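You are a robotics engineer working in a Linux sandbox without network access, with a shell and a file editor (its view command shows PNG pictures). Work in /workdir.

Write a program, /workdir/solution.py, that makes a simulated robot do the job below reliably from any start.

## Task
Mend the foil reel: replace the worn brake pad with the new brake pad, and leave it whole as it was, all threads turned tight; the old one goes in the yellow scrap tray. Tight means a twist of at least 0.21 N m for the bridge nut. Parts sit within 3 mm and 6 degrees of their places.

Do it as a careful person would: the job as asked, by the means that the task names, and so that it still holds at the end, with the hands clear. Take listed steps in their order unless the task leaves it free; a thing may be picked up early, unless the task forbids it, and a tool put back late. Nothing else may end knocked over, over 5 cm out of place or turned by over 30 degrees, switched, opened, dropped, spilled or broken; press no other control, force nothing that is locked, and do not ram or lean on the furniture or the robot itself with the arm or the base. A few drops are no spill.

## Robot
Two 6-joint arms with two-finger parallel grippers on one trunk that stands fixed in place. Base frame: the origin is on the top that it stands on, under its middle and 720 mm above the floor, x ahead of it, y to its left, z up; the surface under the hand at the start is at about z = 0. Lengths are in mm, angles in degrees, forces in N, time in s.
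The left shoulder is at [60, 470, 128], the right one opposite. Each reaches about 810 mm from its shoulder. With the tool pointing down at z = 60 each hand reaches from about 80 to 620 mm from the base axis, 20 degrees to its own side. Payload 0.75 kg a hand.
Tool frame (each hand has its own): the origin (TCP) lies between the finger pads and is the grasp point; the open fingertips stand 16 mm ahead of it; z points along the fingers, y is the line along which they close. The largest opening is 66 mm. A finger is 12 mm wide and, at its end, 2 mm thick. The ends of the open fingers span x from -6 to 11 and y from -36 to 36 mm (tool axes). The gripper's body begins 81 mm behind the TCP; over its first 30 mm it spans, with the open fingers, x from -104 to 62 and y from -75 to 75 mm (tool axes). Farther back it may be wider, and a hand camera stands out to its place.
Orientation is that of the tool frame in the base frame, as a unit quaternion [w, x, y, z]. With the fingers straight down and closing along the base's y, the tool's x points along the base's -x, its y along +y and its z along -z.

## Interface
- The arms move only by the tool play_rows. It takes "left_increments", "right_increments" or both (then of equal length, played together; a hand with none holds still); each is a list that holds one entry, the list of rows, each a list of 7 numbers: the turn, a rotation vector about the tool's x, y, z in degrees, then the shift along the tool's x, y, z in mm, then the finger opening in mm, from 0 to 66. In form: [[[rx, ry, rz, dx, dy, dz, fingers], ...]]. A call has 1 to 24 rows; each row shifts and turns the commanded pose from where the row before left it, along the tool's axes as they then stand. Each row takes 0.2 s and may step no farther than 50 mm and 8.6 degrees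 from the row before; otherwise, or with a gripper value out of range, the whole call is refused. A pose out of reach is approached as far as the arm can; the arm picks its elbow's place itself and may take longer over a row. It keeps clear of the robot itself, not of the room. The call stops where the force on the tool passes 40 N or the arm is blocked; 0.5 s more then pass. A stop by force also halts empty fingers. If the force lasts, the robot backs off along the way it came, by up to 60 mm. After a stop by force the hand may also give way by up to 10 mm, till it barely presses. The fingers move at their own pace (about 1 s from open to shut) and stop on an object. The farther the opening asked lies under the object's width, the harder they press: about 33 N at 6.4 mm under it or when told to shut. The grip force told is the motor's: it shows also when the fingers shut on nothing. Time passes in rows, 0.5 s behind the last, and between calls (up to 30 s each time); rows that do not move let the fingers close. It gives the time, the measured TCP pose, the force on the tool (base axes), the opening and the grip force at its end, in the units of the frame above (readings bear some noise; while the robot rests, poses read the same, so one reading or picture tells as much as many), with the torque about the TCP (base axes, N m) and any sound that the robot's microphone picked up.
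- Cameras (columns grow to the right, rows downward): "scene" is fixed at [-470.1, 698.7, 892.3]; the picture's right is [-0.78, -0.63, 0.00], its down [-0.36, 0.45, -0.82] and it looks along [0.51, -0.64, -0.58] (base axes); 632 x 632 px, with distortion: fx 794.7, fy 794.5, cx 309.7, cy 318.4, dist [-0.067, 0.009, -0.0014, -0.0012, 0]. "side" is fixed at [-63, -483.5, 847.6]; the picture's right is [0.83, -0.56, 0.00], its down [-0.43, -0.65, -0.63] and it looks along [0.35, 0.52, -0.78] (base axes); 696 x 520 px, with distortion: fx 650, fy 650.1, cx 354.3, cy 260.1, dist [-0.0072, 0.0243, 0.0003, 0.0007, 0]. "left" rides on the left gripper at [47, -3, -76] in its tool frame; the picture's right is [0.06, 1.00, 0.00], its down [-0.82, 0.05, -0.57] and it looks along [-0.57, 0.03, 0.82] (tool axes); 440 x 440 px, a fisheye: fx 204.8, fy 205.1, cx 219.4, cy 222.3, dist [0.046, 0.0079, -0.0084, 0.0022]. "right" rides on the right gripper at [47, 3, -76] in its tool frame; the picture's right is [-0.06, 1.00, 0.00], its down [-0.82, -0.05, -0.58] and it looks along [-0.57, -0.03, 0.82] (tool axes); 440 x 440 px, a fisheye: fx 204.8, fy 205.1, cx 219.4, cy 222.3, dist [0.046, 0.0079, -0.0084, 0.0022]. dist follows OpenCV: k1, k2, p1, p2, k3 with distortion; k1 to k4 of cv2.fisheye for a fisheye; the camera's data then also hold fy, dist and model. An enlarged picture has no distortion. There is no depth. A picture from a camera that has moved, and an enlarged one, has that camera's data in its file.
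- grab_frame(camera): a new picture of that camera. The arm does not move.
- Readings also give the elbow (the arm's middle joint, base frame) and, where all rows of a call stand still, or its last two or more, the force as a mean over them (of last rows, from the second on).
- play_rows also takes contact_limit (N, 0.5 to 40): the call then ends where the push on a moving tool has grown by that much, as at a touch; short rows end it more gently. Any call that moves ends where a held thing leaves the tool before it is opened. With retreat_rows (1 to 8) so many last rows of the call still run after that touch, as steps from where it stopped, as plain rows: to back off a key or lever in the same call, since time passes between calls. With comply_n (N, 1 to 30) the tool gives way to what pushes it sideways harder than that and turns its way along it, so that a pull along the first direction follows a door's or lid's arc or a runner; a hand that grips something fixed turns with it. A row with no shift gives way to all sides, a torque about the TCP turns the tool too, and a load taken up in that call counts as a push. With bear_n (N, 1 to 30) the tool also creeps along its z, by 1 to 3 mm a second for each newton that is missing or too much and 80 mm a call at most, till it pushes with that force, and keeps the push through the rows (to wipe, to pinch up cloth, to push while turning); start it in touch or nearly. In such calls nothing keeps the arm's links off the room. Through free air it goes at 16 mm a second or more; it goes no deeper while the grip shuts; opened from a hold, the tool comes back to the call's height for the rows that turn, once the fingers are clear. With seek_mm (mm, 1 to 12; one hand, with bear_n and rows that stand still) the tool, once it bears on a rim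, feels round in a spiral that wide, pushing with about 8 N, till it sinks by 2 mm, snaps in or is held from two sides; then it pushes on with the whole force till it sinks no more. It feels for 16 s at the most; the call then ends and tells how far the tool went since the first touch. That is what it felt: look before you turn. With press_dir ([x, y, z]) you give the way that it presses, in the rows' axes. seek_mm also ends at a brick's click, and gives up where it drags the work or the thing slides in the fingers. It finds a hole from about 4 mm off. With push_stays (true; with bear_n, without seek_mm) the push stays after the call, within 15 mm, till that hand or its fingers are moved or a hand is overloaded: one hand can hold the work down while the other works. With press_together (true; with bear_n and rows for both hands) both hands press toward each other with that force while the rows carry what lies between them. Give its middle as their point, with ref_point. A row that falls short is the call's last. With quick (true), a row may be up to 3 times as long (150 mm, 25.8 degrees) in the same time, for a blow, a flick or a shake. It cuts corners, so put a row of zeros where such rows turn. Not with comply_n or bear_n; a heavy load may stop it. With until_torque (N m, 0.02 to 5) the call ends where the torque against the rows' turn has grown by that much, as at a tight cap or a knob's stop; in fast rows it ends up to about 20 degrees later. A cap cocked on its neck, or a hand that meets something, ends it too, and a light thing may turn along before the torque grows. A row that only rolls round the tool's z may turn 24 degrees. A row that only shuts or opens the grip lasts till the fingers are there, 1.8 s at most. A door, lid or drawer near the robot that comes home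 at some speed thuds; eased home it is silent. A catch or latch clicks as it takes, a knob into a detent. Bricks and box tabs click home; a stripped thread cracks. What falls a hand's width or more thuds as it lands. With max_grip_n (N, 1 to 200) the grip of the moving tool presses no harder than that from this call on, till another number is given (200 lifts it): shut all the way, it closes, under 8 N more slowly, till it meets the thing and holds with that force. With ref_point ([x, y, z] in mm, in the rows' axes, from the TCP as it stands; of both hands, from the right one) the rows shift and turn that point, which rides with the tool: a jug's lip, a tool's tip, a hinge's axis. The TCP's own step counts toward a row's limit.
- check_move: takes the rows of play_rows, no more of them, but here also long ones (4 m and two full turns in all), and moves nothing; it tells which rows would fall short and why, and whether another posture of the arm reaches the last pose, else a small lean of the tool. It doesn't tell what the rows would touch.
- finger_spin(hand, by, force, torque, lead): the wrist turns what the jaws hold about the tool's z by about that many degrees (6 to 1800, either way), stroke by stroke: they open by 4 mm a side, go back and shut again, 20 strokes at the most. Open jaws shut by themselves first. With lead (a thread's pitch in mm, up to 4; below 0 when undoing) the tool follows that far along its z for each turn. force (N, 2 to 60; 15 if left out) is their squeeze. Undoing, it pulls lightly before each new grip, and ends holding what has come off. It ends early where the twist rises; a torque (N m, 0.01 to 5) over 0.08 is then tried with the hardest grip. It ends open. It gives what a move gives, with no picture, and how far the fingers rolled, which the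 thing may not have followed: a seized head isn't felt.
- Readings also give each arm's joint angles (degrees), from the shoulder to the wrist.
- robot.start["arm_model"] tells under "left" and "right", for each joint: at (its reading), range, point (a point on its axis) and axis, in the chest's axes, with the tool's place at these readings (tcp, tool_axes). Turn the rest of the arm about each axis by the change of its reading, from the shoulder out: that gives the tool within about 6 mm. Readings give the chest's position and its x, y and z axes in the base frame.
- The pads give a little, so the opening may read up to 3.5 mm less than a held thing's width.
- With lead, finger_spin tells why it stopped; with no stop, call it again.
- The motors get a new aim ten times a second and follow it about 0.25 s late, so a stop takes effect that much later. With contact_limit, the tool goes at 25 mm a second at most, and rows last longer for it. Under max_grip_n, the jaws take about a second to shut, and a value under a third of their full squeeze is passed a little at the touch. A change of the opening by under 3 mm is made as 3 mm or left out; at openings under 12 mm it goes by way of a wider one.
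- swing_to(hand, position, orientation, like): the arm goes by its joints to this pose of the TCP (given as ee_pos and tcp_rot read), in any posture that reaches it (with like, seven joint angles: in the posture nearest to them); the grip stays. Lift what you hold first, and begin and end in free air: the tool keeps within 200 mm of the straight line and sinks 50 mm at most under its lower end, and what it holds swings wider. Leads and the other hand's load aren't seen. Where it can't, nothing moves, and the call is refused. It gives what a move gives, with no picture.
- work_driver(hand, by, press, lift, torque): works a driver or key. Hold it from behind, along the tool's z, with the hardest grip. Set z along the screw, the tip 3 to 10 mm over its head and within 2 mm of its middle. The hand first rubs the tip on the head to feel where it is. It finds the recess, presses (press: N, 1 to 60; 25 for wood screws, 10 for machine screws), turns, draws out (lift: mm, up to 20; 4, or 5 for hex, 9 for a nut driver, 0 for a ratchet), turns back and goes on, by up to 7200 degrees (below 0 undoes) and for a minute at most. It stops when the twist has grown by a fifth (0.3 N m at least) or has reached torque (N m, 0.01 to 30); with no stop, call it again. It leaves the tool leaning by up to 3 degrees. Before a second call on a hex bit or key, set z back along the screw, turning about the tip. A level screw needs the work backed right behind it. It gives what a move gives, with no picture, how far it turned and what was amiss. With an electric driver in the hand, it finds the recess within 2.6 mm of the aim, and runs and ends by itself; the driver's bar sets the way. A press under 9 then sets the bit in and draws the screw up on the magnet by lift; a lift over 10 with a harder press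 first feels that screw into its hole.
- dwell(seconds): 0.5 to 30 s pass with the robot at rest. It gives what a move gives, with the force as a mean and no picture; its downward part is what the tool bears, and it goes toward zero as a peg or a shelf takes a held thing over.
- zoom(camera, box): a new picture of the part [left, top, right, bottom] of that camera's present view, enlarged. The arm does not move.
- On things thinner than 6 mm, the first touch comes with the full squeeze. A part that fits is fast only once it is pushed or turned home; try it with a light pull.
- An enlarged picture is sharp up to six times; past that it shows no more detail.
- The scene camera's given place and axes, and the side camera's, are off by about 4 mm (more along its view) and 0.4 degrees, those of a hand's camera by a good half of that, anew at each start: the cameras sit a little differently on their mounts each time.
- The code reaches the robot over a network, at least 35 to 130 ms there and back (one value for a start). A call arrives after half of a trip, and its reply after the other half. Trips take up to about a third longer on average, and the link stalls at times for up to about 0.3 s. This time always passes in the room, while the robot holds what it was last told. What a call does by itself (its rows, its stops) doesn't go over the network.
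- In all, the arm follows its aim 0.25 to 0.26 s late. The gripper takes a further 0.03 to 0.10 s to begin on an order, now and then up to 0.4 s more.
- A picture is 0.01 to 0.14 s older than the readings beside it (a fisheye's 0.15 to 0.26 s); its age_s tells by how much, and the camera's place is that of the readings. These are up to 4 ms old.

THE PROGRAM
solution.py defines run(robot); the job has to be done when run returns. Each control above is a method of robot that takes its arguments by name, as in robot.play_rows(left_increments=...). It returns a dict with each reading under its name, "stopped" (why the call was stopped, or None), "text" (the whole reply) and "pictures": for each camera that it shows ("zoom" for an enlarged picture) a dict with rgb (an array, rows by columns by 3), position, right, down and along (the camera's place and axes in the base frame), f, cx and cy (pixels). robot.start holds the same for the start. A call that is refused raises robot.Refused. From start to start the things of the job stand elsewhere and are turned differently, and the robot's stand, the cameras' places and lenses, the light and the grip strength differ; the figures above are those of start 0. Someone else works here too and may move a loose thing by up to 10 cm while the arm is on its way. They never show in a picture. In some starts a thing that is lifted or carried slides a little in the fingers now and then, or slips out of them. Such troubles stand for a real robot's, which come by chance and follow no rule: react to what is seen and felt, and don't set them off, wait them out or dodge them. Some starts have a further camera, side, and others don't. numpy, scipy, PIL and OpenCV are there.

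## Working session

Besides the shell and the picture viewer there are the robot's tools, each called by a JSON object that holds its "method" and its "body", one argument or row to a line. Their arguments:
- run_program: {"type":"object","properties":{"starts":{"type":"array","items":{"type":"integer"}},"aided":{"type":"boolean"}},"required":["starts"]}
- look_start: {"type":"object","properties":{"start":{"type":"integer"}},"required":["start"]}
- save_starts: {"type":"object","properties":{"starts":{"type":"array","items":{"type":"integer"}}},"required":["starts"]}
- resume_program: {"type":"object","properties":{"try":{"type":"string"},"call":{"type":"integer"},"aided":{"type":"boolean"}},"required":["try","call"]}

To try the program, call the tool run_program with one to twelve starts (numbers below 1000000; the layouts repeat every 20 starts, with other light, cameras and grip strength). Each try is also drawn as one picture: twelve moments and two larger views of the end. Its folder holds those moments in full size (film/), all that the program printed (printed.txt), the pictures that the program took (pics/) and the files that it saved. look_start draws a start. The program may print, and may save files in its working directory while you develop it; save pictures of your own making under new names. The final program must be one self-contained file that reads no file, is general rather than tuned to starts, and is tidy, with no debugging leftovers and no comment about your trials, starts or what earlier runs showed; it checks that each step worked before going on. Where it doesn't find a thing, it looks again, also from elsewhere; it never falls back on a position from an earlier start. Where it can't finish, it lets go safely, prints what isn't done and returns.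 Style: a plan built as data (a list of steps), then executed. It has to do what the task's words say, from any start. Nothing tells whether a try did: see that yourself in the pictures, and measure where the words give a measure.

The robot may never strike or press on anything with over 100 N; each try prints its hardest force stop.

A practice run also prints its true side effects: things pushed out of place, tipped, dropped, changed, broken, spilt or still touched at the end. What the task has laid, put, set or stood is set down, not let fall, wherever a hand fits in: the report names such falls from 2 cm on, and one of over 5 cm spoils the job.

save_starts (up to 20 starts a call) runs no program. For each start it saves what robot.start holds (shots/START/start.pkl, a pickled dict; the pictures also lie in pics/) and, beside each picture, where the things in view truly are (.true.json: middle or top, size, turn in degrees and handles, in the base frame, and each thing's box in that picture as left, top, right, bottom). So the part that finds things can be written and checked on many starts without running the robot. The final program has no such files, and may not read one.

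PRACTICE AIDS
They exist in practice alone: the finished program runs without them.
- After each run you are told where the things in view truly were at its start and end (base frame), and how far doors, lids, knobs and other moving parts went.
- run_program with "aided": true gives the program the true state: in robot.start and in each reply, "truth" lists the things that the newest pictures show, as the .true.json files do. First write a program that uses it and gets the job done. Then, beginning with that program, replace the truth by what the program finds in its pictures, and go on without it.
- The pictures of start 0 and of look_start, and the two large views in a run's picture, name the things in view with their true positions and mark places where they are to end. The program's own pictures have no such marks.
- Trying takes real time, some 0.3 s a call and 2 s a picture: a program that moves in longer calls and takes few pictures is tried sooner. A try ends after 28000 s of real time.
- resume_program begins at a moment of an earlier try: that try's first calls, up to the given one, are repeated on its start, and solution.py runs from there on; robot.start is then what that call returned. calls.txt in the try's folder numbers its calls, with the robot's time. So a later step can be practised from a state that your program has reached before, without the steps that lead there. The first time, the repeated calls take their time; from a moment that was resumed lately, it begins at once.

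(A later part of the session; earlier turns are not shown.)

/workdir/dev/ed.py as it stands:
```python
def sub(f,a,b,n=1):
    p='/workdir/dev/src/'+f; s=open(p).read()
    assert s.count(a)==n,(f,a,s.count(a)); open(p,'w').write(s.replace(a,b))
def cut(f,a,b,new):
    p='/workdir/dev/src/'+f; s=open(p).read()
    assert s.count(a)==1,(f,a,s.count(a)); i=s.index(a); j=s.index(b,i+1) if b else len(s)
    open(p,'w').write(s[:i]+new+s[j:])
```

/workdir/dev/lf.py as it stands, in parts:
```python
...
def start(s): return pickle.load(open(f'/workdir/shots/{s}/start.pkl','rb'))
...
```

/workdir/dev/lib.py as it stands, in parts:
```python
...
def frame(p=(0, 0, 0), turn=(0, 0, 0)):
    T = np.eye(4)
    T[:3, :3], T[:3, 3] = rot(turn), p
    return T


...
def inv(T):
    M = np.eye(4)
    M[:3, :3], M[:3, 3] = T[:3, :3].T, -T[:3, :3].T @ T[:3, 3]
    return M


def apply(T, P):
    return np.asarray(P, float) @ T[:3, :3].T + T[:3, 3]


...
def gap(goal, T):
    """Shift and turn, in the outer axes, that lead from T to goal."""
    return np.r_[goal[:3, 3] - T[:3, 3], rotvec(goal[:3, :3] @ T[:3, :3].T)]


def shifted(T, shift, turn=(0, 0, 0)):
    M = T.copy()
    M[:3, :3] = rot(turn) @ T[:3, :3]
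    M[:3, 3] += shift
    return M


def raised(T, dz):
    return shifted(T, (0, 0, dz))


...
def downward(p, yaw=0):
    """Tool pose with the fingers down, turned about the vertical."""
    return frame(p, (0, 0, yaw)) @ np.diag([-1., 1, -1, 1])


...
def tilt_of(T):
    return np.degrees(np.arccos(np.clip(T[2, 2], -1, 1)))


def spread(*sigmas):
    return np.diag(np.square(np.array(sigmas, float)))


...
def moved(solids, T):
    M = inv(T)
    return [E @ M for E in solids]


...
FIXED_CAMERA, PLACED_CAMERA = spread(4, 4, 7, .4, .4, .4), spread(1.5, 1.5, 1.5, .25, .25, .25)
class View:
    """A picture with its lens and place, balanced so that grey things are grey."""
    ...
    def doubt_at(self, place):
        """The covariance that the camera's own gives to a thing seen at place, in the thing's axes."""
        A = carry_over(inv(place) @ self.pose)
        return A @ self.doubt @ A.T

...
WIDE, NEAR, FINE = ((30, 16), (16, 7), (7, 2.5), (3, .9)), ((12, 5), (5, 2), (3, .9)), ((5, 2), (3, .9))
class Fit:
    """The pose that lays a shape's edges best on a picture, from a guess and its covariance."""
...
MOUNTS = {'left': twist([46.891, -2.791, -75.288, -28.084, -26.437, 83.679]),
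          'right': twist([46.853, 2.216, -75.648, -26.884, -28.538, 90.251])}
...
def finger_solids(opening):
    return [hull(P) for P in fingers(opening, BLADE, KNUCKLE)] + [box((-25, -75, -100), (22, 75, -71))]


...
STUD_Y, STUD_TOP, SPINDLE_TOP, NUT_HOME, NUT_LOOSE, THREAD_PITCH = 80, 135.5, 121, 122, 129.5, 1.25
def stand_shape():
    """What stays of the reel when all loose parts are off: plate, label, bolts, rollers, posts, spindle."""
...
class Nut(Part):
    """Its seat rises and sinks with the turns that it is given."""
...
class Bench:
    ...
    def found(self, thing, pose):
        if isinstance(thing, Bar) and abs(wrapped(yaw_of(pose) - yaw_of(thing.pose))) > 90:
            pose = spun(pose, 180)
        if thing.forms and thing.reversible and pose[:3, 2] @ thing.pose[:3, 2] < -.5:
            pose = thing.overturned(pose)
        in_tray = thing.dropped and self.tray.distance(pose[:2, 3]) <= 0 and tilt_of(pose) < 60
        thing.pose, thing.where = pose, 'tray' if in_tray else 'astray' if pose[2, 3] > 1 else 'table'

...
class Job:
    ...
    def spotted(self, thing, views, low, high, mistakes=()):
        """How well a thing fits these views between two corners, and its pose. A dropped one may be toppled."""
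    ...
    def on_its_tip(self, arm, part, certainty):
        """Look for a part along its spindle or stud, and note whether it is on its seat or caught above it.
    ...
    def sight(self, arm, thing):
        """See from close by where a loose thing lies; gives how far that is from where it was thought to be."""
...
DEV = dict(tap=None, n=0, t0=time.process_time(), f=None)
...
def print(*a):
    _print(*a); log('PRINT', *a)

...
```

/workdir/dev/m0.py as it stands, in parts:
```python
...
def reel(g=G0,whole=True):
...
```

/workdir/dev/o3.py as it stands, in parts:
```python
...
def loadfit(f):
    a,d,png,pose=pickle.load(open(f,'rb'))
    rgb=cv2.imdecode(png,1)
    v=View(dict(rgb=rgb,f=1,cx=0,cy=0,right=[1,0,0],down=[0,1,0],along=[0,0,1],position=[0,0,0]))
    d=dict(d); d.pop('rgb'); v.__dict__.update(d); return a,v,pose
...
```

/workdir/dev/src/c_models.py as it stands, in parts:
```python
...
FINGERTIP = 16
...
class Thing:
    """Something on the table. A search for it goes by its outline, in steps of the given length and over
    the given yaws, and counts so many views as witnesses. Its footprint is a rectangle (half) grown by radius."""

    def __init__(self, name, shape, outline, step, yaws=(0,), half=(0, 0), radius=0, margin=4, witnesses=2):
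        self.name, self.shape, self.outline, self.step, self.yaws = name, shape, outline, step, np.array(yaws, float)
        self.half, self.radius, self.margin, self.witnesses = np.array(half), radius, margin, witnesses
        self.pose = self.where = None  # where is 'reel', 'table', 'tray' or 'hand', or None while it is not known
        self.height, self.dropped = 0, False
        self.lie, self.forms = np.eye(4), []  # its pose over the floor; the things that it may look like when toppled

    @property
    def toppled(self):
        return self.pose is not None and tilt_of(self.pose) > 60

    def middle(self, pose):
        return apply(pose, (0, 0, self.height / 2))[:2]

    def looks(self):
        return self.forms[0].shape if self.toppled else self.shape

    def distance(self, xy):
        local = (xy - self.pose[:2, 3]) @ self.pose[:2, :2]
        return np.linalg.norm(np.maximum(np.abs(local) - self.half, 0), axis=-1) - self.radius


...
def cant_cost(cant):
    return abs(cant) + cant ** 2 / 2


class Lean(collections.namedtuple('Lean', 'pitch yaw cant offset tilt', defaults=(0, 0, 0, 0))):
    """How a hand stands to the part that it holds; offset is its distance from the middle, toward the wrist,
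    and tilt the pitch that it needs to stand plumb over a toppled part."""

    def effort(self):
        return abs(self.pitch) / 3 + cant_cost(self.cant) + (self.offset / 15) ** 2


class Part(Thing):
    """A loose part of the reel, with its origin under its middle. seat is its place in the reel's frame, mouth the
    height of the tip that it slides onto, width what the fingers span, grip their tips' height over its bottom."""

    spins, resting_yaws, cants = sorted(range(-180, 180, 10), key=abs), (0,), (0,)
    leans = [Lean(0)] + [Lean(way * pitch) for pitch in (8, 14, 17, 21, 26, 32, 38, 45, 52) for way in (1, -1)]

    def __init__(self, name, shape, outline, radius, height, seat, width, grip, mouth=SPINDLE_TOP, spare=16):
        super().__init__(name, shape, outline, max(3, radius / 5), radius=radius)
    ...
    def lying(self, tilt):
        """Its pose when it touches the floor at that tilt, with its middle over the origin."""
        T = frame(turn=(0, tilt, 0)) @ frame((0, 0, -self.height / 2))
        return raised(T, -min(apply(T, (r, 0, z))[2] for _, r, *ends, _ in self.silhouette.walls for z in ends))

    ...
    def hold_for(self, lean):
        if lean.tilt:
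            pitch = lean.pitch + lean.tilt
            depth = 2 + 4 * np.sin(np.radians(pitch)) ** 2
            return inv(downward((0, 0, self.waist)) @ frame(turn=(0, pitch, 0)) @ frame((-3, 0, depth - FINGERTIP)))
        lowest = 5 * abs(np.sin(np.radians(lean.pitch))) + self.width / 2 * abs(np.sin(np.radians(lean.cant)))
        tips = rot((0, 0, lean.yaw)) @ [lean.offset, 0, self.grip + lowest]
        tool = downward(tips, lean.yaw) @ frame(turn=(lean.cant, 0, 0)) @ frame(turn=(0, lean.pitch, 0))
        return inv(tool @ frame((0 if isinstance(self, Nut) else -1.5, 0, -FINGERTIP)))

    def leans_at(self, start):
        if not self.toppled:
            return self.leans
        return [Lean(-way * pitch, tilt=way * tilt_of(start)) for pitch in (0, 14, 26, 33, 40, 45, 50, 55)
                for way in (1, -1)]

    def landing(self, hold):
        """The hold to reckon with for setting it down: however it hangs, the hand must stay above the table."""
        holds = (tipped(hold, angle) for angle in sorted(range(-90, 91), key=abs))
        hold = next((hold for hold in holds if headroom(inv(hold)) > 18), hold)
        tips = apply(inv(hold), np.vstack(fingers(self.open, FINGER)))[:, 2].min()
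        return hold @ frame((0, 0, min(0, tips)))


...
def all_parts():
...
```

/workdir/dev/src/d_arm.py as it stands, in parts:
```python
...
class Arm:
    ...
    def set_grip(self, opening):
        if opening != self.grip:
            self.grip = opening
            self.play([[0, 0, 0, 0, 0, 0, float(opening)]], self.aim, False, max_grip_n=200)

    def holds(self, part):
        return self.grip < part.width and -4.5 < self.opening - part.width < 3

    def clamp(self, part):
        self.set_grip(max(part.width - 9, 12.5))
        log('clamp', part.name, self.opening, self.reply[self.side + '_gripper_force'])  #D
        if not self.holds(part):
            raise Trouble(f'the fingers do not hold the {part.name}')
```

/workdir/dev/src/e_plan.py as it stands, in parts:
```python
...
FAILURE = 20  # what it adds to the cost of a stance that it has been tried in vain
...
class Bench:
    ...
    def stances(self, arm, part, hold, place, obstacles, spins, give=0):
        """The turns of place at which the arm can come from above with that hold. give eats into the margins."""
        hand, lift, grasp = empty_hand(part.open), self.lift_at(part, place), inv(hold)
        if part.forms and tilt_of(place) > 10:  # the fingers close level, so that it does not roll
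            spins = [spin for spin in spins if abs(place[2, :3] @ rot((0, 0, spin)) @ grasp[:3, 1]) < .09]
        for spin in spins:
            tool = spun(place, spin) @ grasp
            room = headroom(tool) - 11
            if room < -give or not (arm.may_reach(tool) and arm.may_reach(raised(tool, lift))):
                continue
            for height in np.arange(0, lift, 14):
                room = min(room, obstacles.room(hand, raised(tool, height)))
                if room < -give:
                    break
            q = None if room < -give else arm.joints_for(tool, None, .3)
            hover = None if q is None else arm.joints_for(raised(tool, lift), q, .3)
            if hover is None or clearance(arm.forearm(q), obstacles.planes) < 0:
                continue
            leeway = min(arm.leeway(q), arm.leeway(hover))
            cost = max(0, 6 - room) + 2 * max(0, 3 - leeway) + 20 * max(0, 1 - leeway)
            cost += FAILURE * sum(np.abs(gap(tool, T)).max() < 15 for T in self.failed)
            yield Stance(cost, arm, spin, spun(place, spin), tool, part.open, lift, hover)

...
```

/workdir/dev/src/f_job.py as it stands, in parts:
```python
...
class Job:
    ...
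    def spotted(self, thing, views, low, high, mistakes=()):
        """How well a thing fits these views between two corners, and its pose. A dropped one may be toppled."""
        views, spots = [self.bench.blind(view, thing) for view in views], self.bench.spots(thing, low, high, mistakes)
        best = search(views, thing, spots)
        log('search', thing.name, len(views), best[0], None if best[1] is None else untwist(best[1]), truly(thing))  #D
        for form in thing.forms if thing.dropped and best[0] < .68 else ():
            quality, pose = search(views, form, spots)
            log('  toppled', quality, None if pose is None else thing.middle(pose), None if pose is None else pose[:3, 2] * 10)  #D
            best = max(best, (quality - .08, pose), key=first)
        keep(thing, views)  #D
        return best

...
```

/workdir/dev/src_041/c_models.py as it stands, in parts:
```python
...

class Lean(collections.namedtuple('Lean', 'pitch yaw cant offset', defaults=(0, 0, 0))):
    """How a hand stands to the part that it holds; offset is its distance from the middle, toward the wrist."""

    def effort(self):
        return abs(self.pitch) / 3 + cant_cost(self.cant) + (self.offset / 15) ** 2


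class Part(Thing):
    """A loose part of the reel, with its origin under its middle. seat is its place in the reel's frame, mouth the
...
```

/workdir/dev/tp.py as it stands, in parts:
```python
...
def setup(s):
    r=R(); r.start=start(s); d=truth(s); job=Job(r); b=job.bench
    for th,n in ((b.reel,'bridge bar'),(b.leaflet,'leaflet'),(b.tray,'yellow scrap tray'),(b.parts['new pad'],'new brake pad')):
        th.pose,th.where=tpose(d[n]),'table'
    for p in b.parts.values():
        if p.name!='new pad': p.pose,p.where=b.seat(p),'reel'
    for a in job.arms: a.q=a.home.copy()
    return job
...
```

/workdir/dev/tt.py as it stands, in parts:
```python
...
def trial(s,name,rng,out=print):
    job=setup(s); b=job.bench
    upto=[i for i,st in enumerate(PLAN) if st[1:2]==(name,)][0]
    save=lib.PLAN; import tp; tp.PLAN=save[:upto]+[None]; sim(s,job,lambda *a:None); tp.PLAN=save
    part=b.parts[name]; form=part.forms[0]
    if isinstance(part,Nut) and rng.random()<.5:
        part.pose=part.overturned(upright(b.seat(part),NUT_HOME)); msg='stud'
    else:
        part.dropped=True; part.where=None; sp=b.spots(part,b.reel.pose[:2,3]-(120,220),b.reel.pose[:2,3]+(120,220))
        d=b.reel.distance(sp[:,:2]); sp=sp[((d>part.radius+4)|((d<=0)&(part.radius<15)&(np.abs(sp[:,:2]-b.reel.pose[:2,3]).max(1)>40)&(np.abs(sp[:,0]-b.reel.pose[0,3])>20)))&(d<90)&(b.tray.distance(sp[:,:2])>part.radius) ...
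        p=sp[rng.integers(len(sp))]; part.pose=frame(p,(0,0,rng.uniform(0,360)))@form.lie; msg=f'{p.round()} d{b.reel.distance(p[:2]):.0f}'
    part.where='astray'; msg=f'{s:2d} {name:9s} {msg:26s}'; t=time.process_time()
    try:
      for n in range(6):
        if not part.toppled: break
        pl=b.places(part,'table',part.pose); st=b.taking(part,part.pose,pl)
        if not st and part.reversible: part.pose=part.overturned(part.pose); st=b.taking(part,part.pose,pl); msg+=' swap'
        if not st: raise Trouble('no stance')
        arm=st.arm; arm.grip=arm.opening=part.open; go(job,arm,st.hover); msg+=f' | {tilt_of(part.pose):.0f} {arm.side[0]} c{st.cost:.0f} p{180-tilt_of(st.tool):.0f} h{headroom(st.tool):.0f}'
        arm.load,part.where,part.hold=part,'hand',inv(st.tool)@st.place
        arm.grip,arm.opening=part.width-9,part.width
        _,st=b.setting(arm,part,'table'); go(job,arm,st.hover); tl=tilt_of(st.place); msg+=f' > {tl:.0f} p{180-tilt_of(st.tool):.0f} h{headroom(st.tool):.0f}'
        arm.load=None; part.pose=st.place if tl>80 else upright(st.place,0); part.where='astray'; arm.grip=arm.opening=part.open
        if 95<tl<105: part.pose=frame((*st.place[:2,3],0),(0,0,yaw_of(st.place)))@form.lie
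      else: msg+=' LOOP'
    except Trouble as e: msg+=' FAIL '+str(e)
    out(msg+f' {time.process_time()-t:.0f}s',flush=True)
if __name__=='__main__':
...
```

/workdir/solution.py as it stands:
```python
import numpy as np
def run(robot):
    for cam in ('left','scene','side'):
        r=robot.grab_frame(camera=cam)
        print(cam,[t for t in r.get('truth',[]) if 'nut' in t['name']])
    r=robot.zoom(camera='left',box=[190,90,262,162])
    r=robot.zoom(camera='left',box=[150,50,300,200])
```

```bash
cd /workdir/dev; sed -i 's/,flush=True//' tt.py; (timeout 500 python -u tt.py "left nut,right nut,spring" 0 1 2 12 > /tmp/a.txt 2>&1 & timeout 500 python -u tt.py "flange,foil roll,hub" 0 1 2 12 > /tmp/b.txt 2>&1; wait); cat /tmp/a.txt /tmp/b.txt
```

```text
 0 left nut  [322. -15.   8.] d0        swap FAIL no stance 0s
 0 right nut stud                       | 180 r c95 p0 h213 > 180 p0 h91 | 180 r c52 p26 h60 > 100 p54 h23 | 90 r c17 p14 h91 > 25 p51 h23 7s
 0 spring    [ 313. -132.    8.] d0     swap FAIL no stance 0s
 1 left nut  [ 60. 178.   0.] d73       | 90 l c26 p40 h29 > 0 p50 h20 3s
 1 right nut [261. 229.   0.] d77       | 90 l c23 p14 h91 > 25 p51 h23 5s
 1 spring    [255. 202.   0.] d51       swap | 90 l c27 p26 h60 > 15 p49 h25 2s
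 2 left nut  stud                       | 180 l c104 p14 h210 > 180 p14 h88 | 180 l c50 p26 h60 > 100 p54 h23 | 90 l c15 p14 h91 > 25 p51 h23 8s
 2 right nut stud                       | 180 r c106 p14 h210 > 180 p14 h88 | 180 r c51 p26 h60 > 100 p54 h23 | 90 r c19 p14 h91 > 25 p51 h23 9s
 2 spring    [ 58. -19.   0.] d22       swap FAIL no stance 0s
12 left nut  stud                       | 180 l c95 p0 h213 > 180 p0 h91 | 180 l c51 p26 h60 > 100 p54 h23 | 90 l c16 p14 h91 > 25 p51 h23 10s
12 right nut [ 401. -119.    0.] d61    | 90 r c22 p0 h94 > 45 p45 h35 2s
12 spring    [311. -83.   0.] d31       | 90 r c19 p26 h60 > 15 p49 h25 3s
 0 flange    [253. 119.   0.] d61       | 180 l c50 p40 h28 > 76 p64 h17 4s
 0 foil roll [160.  81.   0.] d74       | 90 l c16 p14 h105 > 12 p64 h16 1s
 0 hub       [ 264. -229.    0.] d71    | 110 r c30 p0 h97 > 35 p75 h15 3s
 1 flange    [83. 91.  0.] d47          FAIL no stance 1s
 1 foil roll [ 82. 111.   0.] d48       | 90 l c47 p26 h78 > 12 p52 h13 1s
 1 hub       [240. 213.   0.] d56       FAIL no stance 1s
 2 flange    [219. 169.   0.] d72       | 180 l c54 p40 h28 > 76 p64 h17 6s
 2 foil roll [ 32. -90.   0.] d48       swap FAIL no stance 0s
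 2 hub       [27. 99.  0.] d53          FAIL no stance 0s
12 flange    [463. 126.   0.] d33       | 180 l c98 p0 h97 > 180 p0 h97 | 180 l c44 p40 h28 > 76 p64 h17 6s
12 foil roll [303. -84.   0.] d37       | 90 r c13 p0 h108 > 24 p66 h17 2s
12 hub       [295. -95.   0.] d51       | 110 l c18 p40 h30 > 0 p70 h16 3s
```

```bash
cd /workdir; cat > /tmp/e3.py <<'E'
import sys; sys.path.insert(0,'/workdir/dev')
from ed import *
C='c_models.py'
cut(C,'class Lean(','class Part(Thing)','''class Lean(collections.namedtuple('Lean', 'pitch yaw cant offset', defaults=(0, 0, 0))):
    """How a hand stands to the part that it holds; offset is its distance from the middle, toward the wrist."""

    def effort(self):
        return abs(self.pitch) / 3 + cant_cost(self.cant) + (self.offset / 15) ** 2


''')
cut(C,"        if lean.tilt:","        lowest = 5",'''        if self.toppled:
            lie = self.lying(tilt_of(self.pose))
            tool = downward(apply(lie, (0, 0, self.waist)), lean.yaw) @ frame(turn=(0, lean.pitch, 0))
            depth = 6 - 4 * (tool[:3, 2] @ lie[:3, 2]) ** 2
            return inv(tool @ frame((-3, 0, depth - FINGERTIP))) @ lie
''')
cut(C,"        if not self.toppled:\n            return self.leans","    def landing",'''        """A toppled part is gripped square if it can be; else the fingers swing it round as they close."""
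        if not self.toppled:
            return [self.leans]
        ways = (1, -1) if self.reversible else (-1,)  # else the hand leans toward its top
        skews = [(0,), (20, -20), (90, 65, -65) * (self.height < self.width < 30)][:1 if start[2, 2] < -.9 else 3]
        return [[Lean(way * back * pitch, 90 - 90 * back + skew) for pitch in (0, 14, 26, 33, 40, 45, 50, 55)
                 for way in ways for back in (1, -1) for skew in group] for group in skews]

''')
E
python - <<'E'
import sys; sys.path.insert(0,'/workdir/dev')
from lib import *
p=all_parts()['hub']
lie=p.lying(110); print(lie[:3,2])
for yaw,pitch in ((0,-40),(180,40)):
    T=downward((0,0,0),yaw)@frame(turn=(0,pitch,0)); print(yaw,pitch,-T[:3,2])
E
```

```text
[ 0.94  0.   -0.34]
0 -40 [-0.64 -0.    0.77]
180 40 [-0.64  0.    0.77]
```

```bash
cd /workdir; cat > /tmp/e3.py <<'E'
import sys; sys.path.insert(0,'/workdir/dev')
from ed import *
C='c_models.py'
cut(C,'class Lean(','class Part(Thing)','''class Lean(collections.namedtuple('Lean', 'pitch yaw cant offset skew', defaults=(0, 0, 0, 0))):
    """How a hand stands to the part that it holds. offset is its distance from the middle, toward the wrist;
    skew is how far it is from closing square across a toppled part."""

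    def effort(self):
        return abs(self.pitch) / 3 + cant_cost(self.cant) + (self.offset / 15) ** 2 + 3 * abs(self.skew) ** .5


''')
cut(C,"        if lean.tilt:","        lowest = 5",'''        if self.toppled:
            lie = self.lying(tilt_of(self.pose))
            tool = downward(apply(lie, (0, 0, self.waist)), lean.yaw + lean.skew) @ frame(turn=(0, lean.pitch, 0))
            depth = 6 - 4 * (tool[:3, 2] @ lie[:3, 2]) ** 2
            return inv(tool @ frame((-3, 0, depth - FINGERTIP))) @ lie
''')
cut(C,"        if not self.toppled:\n            return self.leans","    def landing",'''        """Over a toppled part the hand leans toward its top. A small one can be pinched by its ends."""
        if not self.toppled:
            return self.leans
        skews = (0,) if tilt_of(start) > 150 else (0, 20, -20) + (70, -70, 90, -90) * (self.height < 20)
        leans = [Lean(way * pitch, 90 - 90 * way, skew=skew)
                 for pitch in (0, 14, 26, 33, 40, 45, 50, 55) for way in (1, -1) for skew in skews]
        return sorted(leans, key=Lean.effort)

''')
cut(C,'''    @property
    def width(self):''','''    @property
    def open(self)''','''    @property
    def width(self):
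        return self.widths[int(self.toppled)]

    @property
    def least_width(self):
        return min(self.width, self.height) if self.toppled and self.reversible else self.width

''')
D='d_arm.py'
sub(D,"return self.grip < part.width and -4.5 < self.opening - part.width < 3","return self.grip < part.width and part.least_width - 4.5 < self.opening < part.width + 3")
sub(D,"        self.set_grip(max(part.width - 9, 12.5))\n","        self.set_grip(part.least_width - (6.5 if part.least_width < 20 else 9))\n")
P='e_plan.py'
sub(P,"        if part.forms and tilt_of(place) > 10:  # the fingers close level, so that it does not roll","        if part.toppled:  # the fingers close level, so that it does not roll")
sub(P,"            cost += FAILURE * sum(np.abs(gap(tool, T)).max() < 15 for T in self.failed)","            cost += max(0, 128 - tilt_of(tool)) / 2 + FAILURE * sum(np.abs(gap(tool, T)).max() < 15 for T in self.failed)")
E
python /tmp/e3.py && python dev/build.py lib && cd dev; (timeout 560 python -u tt.py "left nut,right nut,spring,spring" 0 1 2 12 > /tmp/a.txt 2>&1 & timeout 560 python -u tt.py "flange,foil roll,hub" 0 1 2 12 8 5 > /tmp/b.txt 2>&1; wait); cat /tmp/a.txt /tmp/b.txt
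```

```text
 0 left nut  [322. -15.   8.] d0        swap FAIL no stance 1s
 0 right nut stud                       | 180 r c95 p0 h213 > 180 p0 h91 | 180 r c52 p26 h60 > 100 p54 h23 | 90 r c20 p0 h94 > 45 p45 h15 9s
 0 spring    [ 313. -132.    8.] d0     | 90 r c49 p50 h31 > 15 p40 h23 1s
 0 spring    [364.  33.   0.] d34       | 90 l c99 p0 h90 > 90 p0 h90 | 90 l c18 p14 h87 > 30 p46 h31 6s
 1 left nut  [ 60. 178.   0.] d73       | 90 l c26 p40 h29 > 0 p50 h20 4s
 1 right nut [261. 229.   0.] d77       | 90 l c23 p14 h91 > 25 p51 h23 6s
 1 spring    [255. 202.   0.] d51       | 90 l c120 p0 h90 > 90 p0 h90 | 90 l c21 p26 h60 > 15 p49 h25 10s
 1 spring    [135.  31.   8.] d0        swap FAIL no stance 1s
 2 left nut  stud                       | 180 l c104 p14 h210 > 180 p14 h88 | 180 l c51 p26 h60 > 100 p54 h23 | 90 l c15 p14 h91 > 25 p51 h23 7s
 2 right nut stud                       | 180 r c106 p14 h210 > 180 p14 h88 | 180 r c52 p26 h60 > 100 p54 h23 | 90 r c19 p14 h91 > 25 p51 h23 8s
 2 spring    [ 58. -19.   0.] d22       swap FAIL no stance 1s
 2 spring    [103. 149.   0.] d41       swap | 90 l c22 p26 h60 > 15 p49 h25 3s
12 left nut  stud                       | 180 l c95 p0 h213 > 180 p0 h91 | 180 l c52 p26 h60 > 100 p54 h23 | 90 l c16 p14 h91 > 25 p51 h23 13s
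12 right nut [ 401. -119.    0.] d61    | 90 r c22 p0 h94 > 45 p45 h35 2s
12 spring    [311. -83.   0.] d31       | 90 r c19 p26 h60 > 15 p49 h25 5s
12 spring    [452.  43.   0.] d22       swap FAIL no stance 1s
 0 flange    [253. 119.   0.] d61       | 180 l c55 p40 h28 > 76 p64 h17 5s
 0 foil roll [160.  81.   0.] d74       | 90 l c20 p33 h60 > 0 p57 h26 3s
 0 hub       [ 264. -229.    0.] d71    | 110 r c34 p14 h93 > 35 p61 h42 4s
 1 flange    [83. 91.  0.] d47          FAIL no stance 1s
 1 foil roll [ 82. 111.   0.] d48       | 90 l c47 p26 h78 > 12 p52 h13 2s
 1 hub       [240. 213.   0.] d56       FAIL no stance 2s
 2 flange    [219. 169.   0.] d72       | 180 l c58 p40 h28 > 76 p64 h17 5s
 2 foil roll [ 32. -90.   0.] d48       swap FAIL no stance 0s
 2 hub       [27. 99.  0.] d53          FAIL no stance 0s
12 flange    [463. 126.   0.] d33       | 180 l c98 p0 h97 > 180 p0 h97 | 180 l c50 p40 h28 > 76 p64 h17 7s
12 foil roll [303. -84.   0.] d37       | 90 r c20 p0 h108 > 24 p66 h17 4s
12 hub       [295. -95.   0.] d51       | 110 l c25 p33 h48 > 20 p57 h47 10s
 8 flange    [66. 95.  0.] d74          | 180 l c58 p40 h28 > 76 p64 h17 2s
 8 foil roll [  87. -108.    0.] d43    swap | 90 r c53 p26 h78 > 24 p49 h24 1s
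 8 hub       [83. 66.  0.] d48          FAIL no stance 0s
 5 flange    [201. 195.   0.] d48       | 180 l c62 p40 h28 > 76 p64 h17 3s
 5 foil roll [257. 208.   0.] d50       | 90 l c26 p33 h60 > 0 p57 h26 1s
 5 hub       [195. 184.   0.] d44       | 110 l c40 p0 h97 > 35 p75 h15 3s
```

```bash
cd /workdir/dev; cat > o4.py <<'E'
from o3 import *
from tp import setup
import lib
lib.DEV['echo']=True
job=setup(11); b=job.bench; nut=b.parts['left nut']; reel=b.reel.pose
def cal(run,n,reel):
    v=View(pic(run,n)); v.blinds=v.own_blinds=moved(finger_solids(42),inv(MOUNTS['left']))
    v.doubt=spread(8,8,8,3,3,3)
    f=max((Fit(v,stand_shape(),shifted(reel,(x,y,0)),v.doubt_at(reel),WIDE) for x in (0,-15,15) for y in (0,-15,15)),key=lambda f:f.support)
    v.pose=reel@inv(f.pose)@v.pose; v.doubt=PLACED_CAMERA; return v
class A: load=None; side='left'
for n in '591_left 594_left 600_left 608_left 622_left 632_left 634_left'.split():
    v=cal('042_start231',n,reel); nut.pose=frame((240,250,0)); nut.where=None; nut.dropped=True
    t=time.time(); q,p=job.spotted(nut,[v],np.array([225,235.]),np.array([275,285.])); b.found(nut,p); print(n,q,nut.where,nut.toppled,time.time()-t)
    A.look=staticmethod(lambda:v); nut.pose=shifted(nut.pose,(5,-6,1),(0,0,5)); job.sight(A,nut)
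vs=[View(pic('042_start231',n)) for n in ('589_scene','590_side')]+[cal('042_start231','591_left',reel)]
nut.where=None; t=time.time(); job.spotted(nut,vs,np.array([110,120.]),np.array([370,380.])); print(time.time()-t)
t=time.time(); job.spotted(nut,vs,np.array([0,-460.]),np.array([600,460.])); print(time.time()-t)
job=setup(18); b=job.bench; nut=b.parts['left nut']; nut.seat[2,3]=NUT_LOOSE
for n in '574_left 582_left 678_left 679_left'.split():
    v=cal('042_start238',n,b.reel.pose); job.sight_reel=lambda arm:v; job.on_its_tip(A,nut,.45); print(n,nut.where,nut.toppled)
lib.DEV['echo']=False
R=[]
for f in sorted(glob.glob('/workdir/runs/041_*/fits/*_tip.pkl')):
    a,v,pose=loadfit(f)
    if 'nut' in a[1] and pose[2,3]>126:
        seat=shifted(pose,-a[2][:3],-a[2][3:]); nut=Nut('n',1)
        fits=[Fit(v,nut.shape,raised(seat,z),spread(.8,.8,3,2,2,.3)) for z in (0,7,-7.5)]
        R.append([x for f in fits for x in (f.support,f.pose[2,3]-seat[2,3])])
R=np.array(R); print(len(R)); print(R[np.argsort(R[:,1])[:8]]); print(R[np.argsort(R[:,0]-R[:,4]-9*(R[:,5]<-3))[:8]])
E
python o4.py
```

```text
search left nut 1 0.42 [248.9 258.4 0.0 0.0 0.0 0.0] 
  toppled 0.72 [246.1 260.0] [-5.2 8.5 0.0]
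591_left 0.6370821827583434 astray True 0.4200713634490967
PRINT 591_left 0.64 astray True 0.42
sight left nut [-5.0 6.0 -1.0 -0.3 -0.2 -4.6] [249.5 254.4 13.5 -92.3 51.4 91.7]  sup 0.72 n 63
search left nut 1 0.52 [245.7 260.2 0.0 0.0 0.0 0.0] 
  toppled 0.69 [246.5 260.0] [-5.3 8.5 0.0]
594_left 0.611099855991816 astray True 0.4262580871582031
PRINT 594_left 0.61 astray True 0.43
sight left nut [-5.0 5.9 0.2 -0.5 -0.4 -4.8] [249.9 254.4 14.7 -92.8 51.3 91.7]  sup 0.70 n 62
search left nut 1 0.50 [247.9 261.7 0.0 0.0 0.0 0.0] 
  toppled 0.79 [246.7 259.4] [-5.3 8.5 0.0]
600_left 0.7079812734867968 astray True 0.4445211887359619
PRINT 600_left 0.71 astray True 0.44
sight left nut [-5.1 5.8 -0.4 0.1 0.0 -4.4] [250.1 253.6 14.1 -92.4 50.6 92.6]  sup 0.79 n 63
search left nut 1 0.47 [251.4 264.3 0.0 0.0 0.0 0.0] 
  toppled 0.69 [247.7 260.8] [-5.3 8.5 0.0]
608_left 0.6073349400522123 astray True 0.4341449737548828
PRINT 608_left 0.61 astray True 0.43
sight left nut [-5.7 5.2 0.6 0.1 0.1 -4.3] [250.4 254.4 15.1 -92.4 50.5 92.7]  sup 0.69 n 63
search left nut 1 0.53 [248.1 261.0 0.0 0.0 0.0 0.0] 
  toppled 0.72 [246.7 259.5] [-5.3 8.5 0.0]
622_left 0.639883599494338 astray True 0.43746232986450195
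PRINT 622_left 0.64 astray True 0.44
sight left nut [-5.0 5.8 -0.6 0.2 0.2 -4.2] [250.1 253.8 13.9 -92.4 50.4 92.9]  sup 0.71 n 63
search left nut 1 0.55 [246.9 263.9 0.0 0.0 0.0 -0.0] 
  toppled 0.84 [246.1 260.0] [-5.4 8.4 0.0]
632_left 0.7604930332786096 astray True 0.4692835807800293
PRINT 632_left 0.76 astray True 0.47
sight left nut [-4.9 5.9 -1.3 0.2 0.1 -4.3] [249.7 254.5 13.2 -92.8 50.1 93.1]  sup 0.84 n 63
search left nut 1 0.47 [245.9 261.7 0.0 0.0 0.0 0.0] 
  toppled 0.72 [247.1 259.4] [-5.2 8.6 0.0]
634_left 0.6367488576377348 astray True 0.42121362686157227
PRINT 634_left 0.64 astray True 0.42
sight left nut [-5.0 5.9 -0.5 0.5 0.3 -4.4] [250.4 253.7 14.0 -91.4 50.9 92.4]  sup 0.72 n 63
search left nut 3 0.55 [251.5 262.5 0.0 0.0 0.0 0.0] 
  toppled 0.77 [248.7 260.8] [-4.4 9.0 0.0]
3.366896390914917
PRINT 3.37
search left nut 3 0.56 [252.5 261.3 0.0 0.0 0.0 -0.0] 
  toppled 0.78 [248.6 260.7] [-5.1 8.6 0.0]
16.292184591293335
PRINT 16.29Traceback (most recent call last):
  File "/workdir/dev/o4.py", line 21, in <module>
    v=cal('042_start238',n,b.reel.pose); job.sight_reel=lambda arm:v; job.on_its_tip(A,nut,.45); print(n,nut.where,nut.toppled)
                                                                      ~~~~~~~~~~~~~~^^^^^^^^^^^
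  File "/workdir/dev/lib.py", line 1521, in on_its_tip
    heights = [*np.arange(0, part.mouth - seat[2, 3] + 3, 7), *[NUT_HOME - NUT_LOOSE] * loose_nut]
                                                               ~~~~~~~~~~~~~~~~~~~~~~~^~~~~~~~~~~
TypeError: can't multiply sequence by non-int of type 'numpy.bool'
```

```bash
cd /workdir; python - <<'E'
import sys; sys.path.insert(0,'/workdir/dev')
from ed import *
J='f_job.py'
sub(J,"        heights = [*np.arange(0, part.mouth - seat[2, 3] + 3, 7), *[NUT_HOME - NUT_LOOSE] * loose_nut]","        heights = [*np.arange(0, part.mouth - seat[2, 3] + 3, 7), *([NUT_HOME - NUT_LOOSE] if loose_nut else [])]")
sub(J,"(quality - .08, pose)","(quality - .06, pose)")
E
python dev/build.py lib; cd dev; sed -i "s/^for n in '591_left 594_left 600_left.*$/for n in ():/; /^nut.where=None; t=/d; /^t=time.time(); job.spotted/d" o4.py; python o4.py
```

```text
tip left nut [-0.3 0.1 -5.8 -1.4 1.7 -0.0]  sup 0.68 n 71
the left nut is upside down
PRINT the left nut is upside down
574_left astray True
PRINT 574_left astray True
tip left nut [-0.2 0.6 -4.4 -0.9 -3.0 0.0]  sup 0.77 n 68
the left nut is upside down
PRINT the left nut is upside down
582_left astray True
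PRINT 582_left astray True
tip left nut [-0.6 0.7 -4.4 -1.0 -3.8 0.0]  sup 0.78 n 68
the left nut is upside down
PRINT the left nut is upside down
678_left astray True
PRINT 678_left astray True
tip left nut [-0.5 0.5 -4.6 -0.7 -3.6 0.0]  sup 0.79 n 68
the left nut is upside down
PRINT the left nut is upside down
679_left astray True
PRINT 679_left astray True
48
[[ 0.72 -1.08  0.71 -0.57  0.72 -1.61]
 [ 0.78 -0.87  0.77 -0.37  0.78 -1.35]
 [ 0.7  -0.72  0.7  -0.02  0.68 -1.49]
 [ 0.75 -0.67  0.75 -0.18  0.75 -1.19]
 [ 0.8  -0.24  0.79  0.43  0.8  -0.84]
 [ 0.75 -0.03  0.75  0.37  0.75 -0.43]
 [ 0.67  0.02  0.68  0.55  0.67 -0.56]
 [ 0.78  0.12  0.77  0.74  0.76 -0.66]]
[[  0.73   0.17   0.73   0.59   0.53 -10.88]
 [  0.72   1.44   0.73   1.99   0.49  -8.7 ]
 [  0.67   0.02   0.68   0.55   0.67  -0.56]
 [  0.75  -0.67   0.75  -0.18   0.75  -1.19]
 [  0.76   0.43   0.76   0.97   0.76  -0.13]
 [  0.78  -0.87   0.77  -0.37   0.78  -1.35]
 [  0.8   -0.24   0.79   0.43   0.8   -0.84]
 [  0.72  -1.08   0.71  -0.57   0.72  -1.61]]
```

```bash
cd /workdir; ls; ls dev dev/src; wc -l dev/src/*; cat dev/build.py; cat dev/tail.py
```

```text
dev
lay.py
pics
runs
shots
solution.py
start0
dev:
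__pycache__
ba.py
bias.py
build.py
cal1.pkl
cal1.py
cal2.pkl
cal2.py
cal3.py
cal4.py
cal5.py
drop.py
ed.py
en.py
final_040.py
final_042.py
fing.py
fing2.py
fing3.py
h.py
handpic.py
handpic2.py
k0.py
lf.py
lib.py
lib_old.py
m0.py
mounts.pkl
mt.py
o1.py
o2.py
o3.py
o4.py
plot.py
pm.py
s1.py
s2.py
s3.py
seq.py
src
src_022
src_023
src_026
src_030
src_036
src_041
src_old
st.py
stub_backup.py
sv.py
tail.py
tp.py
tq.py
tr.py
tri.py
ts.py
tt.py
v0.py
w1.py
wall.py
x1.py
y1.py
y2.py
y3.py
y4.py
y5.py

dev/src:
a_geo.py
b_see.py
c_models.py
d_arm.py
e_plan.py
f_job.py
  184 dev/src/a_geo.py
  286 dev/src/b_see.py
  282 dev/src/c_models.py
  320 dev/src/d_arm.py
  274 dev/src/e_plan.py
  545 dev/src/f_job.py
 1891 total
"""build.py [final] [resume=PATH] [stop=N] [patch=CODE]"""
import glob,sys,re
src=''.join(open(f).read() for f in sorted(glob.glob('/workdir/dev/src/*.py')))
o=dict(a.split('=',1) for a in sys.argv[1:] if '=' in a)
dev=src+open('/workdir/dev/tail.py').read()+f"\nRESUME={o.get('resume')!r}\nSTOP={o.get('stop')}\nPATCH={o.get('patch','')!r}\n"
open('/workdir/dev/lib.py','w').write(dev)
if 'final' in sys.argv:
    open('/workdir/solution.py','w').write(''.join(l for l in src.splitlines(True) if not l.rstrip().endswith('#D')))
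elif 'lib' not in sys.argv:
    open('/workdir/solution.py','w').write("import sys; sys.path.insert(0,'/workdir/dev')\nfrom lib import run\n")


# ================= development tail
import sys, os, pickle
sys.path.insert(0, '/workdir/dev')
import h as H
DEV = dict(tap=None, n=0, t0=time.process_time(), f=None)
NAMES = {'reel': 'bridge bar', 'scrap tray': 'yellow', 'left nut': 'nut', 'right nut': 'nut', 'new pad': 'new brake', 'worn pad': 'worn'}

def fmt(a):
    if isinstance(a, (float, np.floating)): return f'{a:.2f}'
    if isinstance(a, np.ndarray): return '[' + ' '.join(f'{x:.1f}' for x in a.ravel()) + ']'
    return str(a)

def log(*a):
    tap = DEV['tap']
    line = (f'#{tap.n} ' if tap else '') + ' '.join(map(fmt, a))
    if DEV['f']: DEV['f'].write(line + '\n'); DEV['f'].flush()
    elif DEV.get('echo'): sys.stdout.write(line + '\n')

def truly(thing):
    tap = DEV['tap']
    if not tap or not tap.truth: return ''
    key = NAMES.get(thing.name, thing.name)
    return 'T' + str([(t.get('centre'), t.get('yaw'), t.get('tilt')) for t in tap.truth if key in t['name']])

def note(view, fit, *a):
    DEV['n'] += 1
    tap = DEV['tap']; name = f'{tap.n if tap else 0:04d}_{a[0]}'
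    log(*a, f'sup {fit.support:.2f} n {fit.count}')
    if tap:
        os.makedirs('fits', exist_ok=True)
        cv2.imwrite(f'fits/{name}.jpg', H.draw(view, [fit], 2)[:, :, ::-1], [1, 80])
        pickle.dump((a, dict(view.__dict__, rgb=None), cv2.imencode('.png', tap.pic['rgb'])[1], fit.pose), open(f'fits/{name}.pkl', 'wb'))

def trace(arm, attempt, miss, size):
    if DEV['tap']:
        with open('settle.txt', 'a') as f: f.write(' '.join(f'{x:.3f}' for x in [DEV['tap'].n, arm.sign, attempt, arm.load is not None, size, *miss, *arm.aim, *arm.q, *arm.trail]) + '\n')

def keep(thing, views):
    pass

_print = print
def print(*a):
    _print(*a); log('PRINT', *a)

def run(robot):
    robot = DEV['tap'] = H.Tap(robot); DEV['f'] = open('log.txt', 'w')
    first, job = 0, None
    if RESUME:
        first, job = H.load(robot, RESUME)
    exec(PATCH)
    job = job or Job(robot)
    for i, step in list(enumerate(PLAN))[first:STOP]:
        log('=====', i, step, 't', job.arms[0].reply['time_s'], job.arms[1].reply['time_s'], 'cpu', time.process_time() - DEV['t0'])
        ok = carry_out(job, step)
        if not ok:
            print('Not done:', '; '.join(' '.join(step) for step in PLAN[i:]))
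            job.give_up()
            return
        H.save(robot, f'{i + 1:02d}', (i + 1, job))
    print('The reel is mended.' if STOP is None else 'stopped as asked', 'cpu', round(time.process_time() - DEV['t0']))

FAULTS = {}
_lift_off = Job.lift_off
def lift_off(self, arm, part, hold):
    if FAULTS.get(part.name) and (part.where == 'reel' or FAULTS[part.name][0] < 0):
        h = abs(FAULTS[part.name].pop(0))
        arm.load, part.where, part.hold, part.dropped = part, 'hand', hold, False
        arm.move(raised(arm.pose, h), step=8, free=False)
        arm.set_grip(part.width + 3); arm.set_grip(max(part.width - 9, 12.5)); arm.look()
        print('TEST drop', part.name, h, truly(part))
        raise Trouble('test drop')
    _lift_off(self, arm, part, hold)
Job.lift_off = lift_off

def bar_test(job, *leans):
    global BAR_PULL, DRAW
    b = job.bench; bar = b.parts['bridge bar']
    for l in leans:
        p, y, c, o, BAR_PULL = map(float, l.split())
        Bar.leans_at = lambda s, T: [Lean(p, y, r, o) for r in {c, -c}]
        log('-----', l); b.failed.clear(); last = l is leans[-1]
        DRAW = (4, 8, 12, 16, 20, 38) if last else (4, 8, 12, 16, 20)
        Job.lift_off = _lift_off if last else part_lift
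        try:
            job.take(bar, 'table')
        except Trouble as e:
            print(l, e); job.recover()
        if bar.where != 'reel':
            print('bar is', bar.where); return
def part_lift(self, arm, part, hold):
    arm.load, part.where, part.hold, part.dropped = part, 'hand', hold, False
    start, trail = arm.pose, arm.trail
    self.draw_off(arm, part)
    arm.trail = trail; arm.move(start, step=3, free=False); self.let_go(arm, part, 'reel', part.pose)
Job.bar_test = bar_test

_play = Arm.play
def play(self, rows, aim, free, **o):
    r = _play(self, rows, aim, free, **o)
    if DEV['tap']:
        J = self.chain.forward(self.q)[1]
        tau = np.degrees(J[:3].T @ self.reply[self.side + '_force']) / 1000 + J[3:].T @ self.reply[self.side + '_ft_torque']
        with open('give.txt', 'a') as f: f.write(' '.join(f'{x:.3f}' for x in [DEV['tap'].n, self.sign, self.load is not None, *(self.aim - self.q), *tau, *self.trail, *self.q]) + '\n')
    return r
Arm.play = play
```

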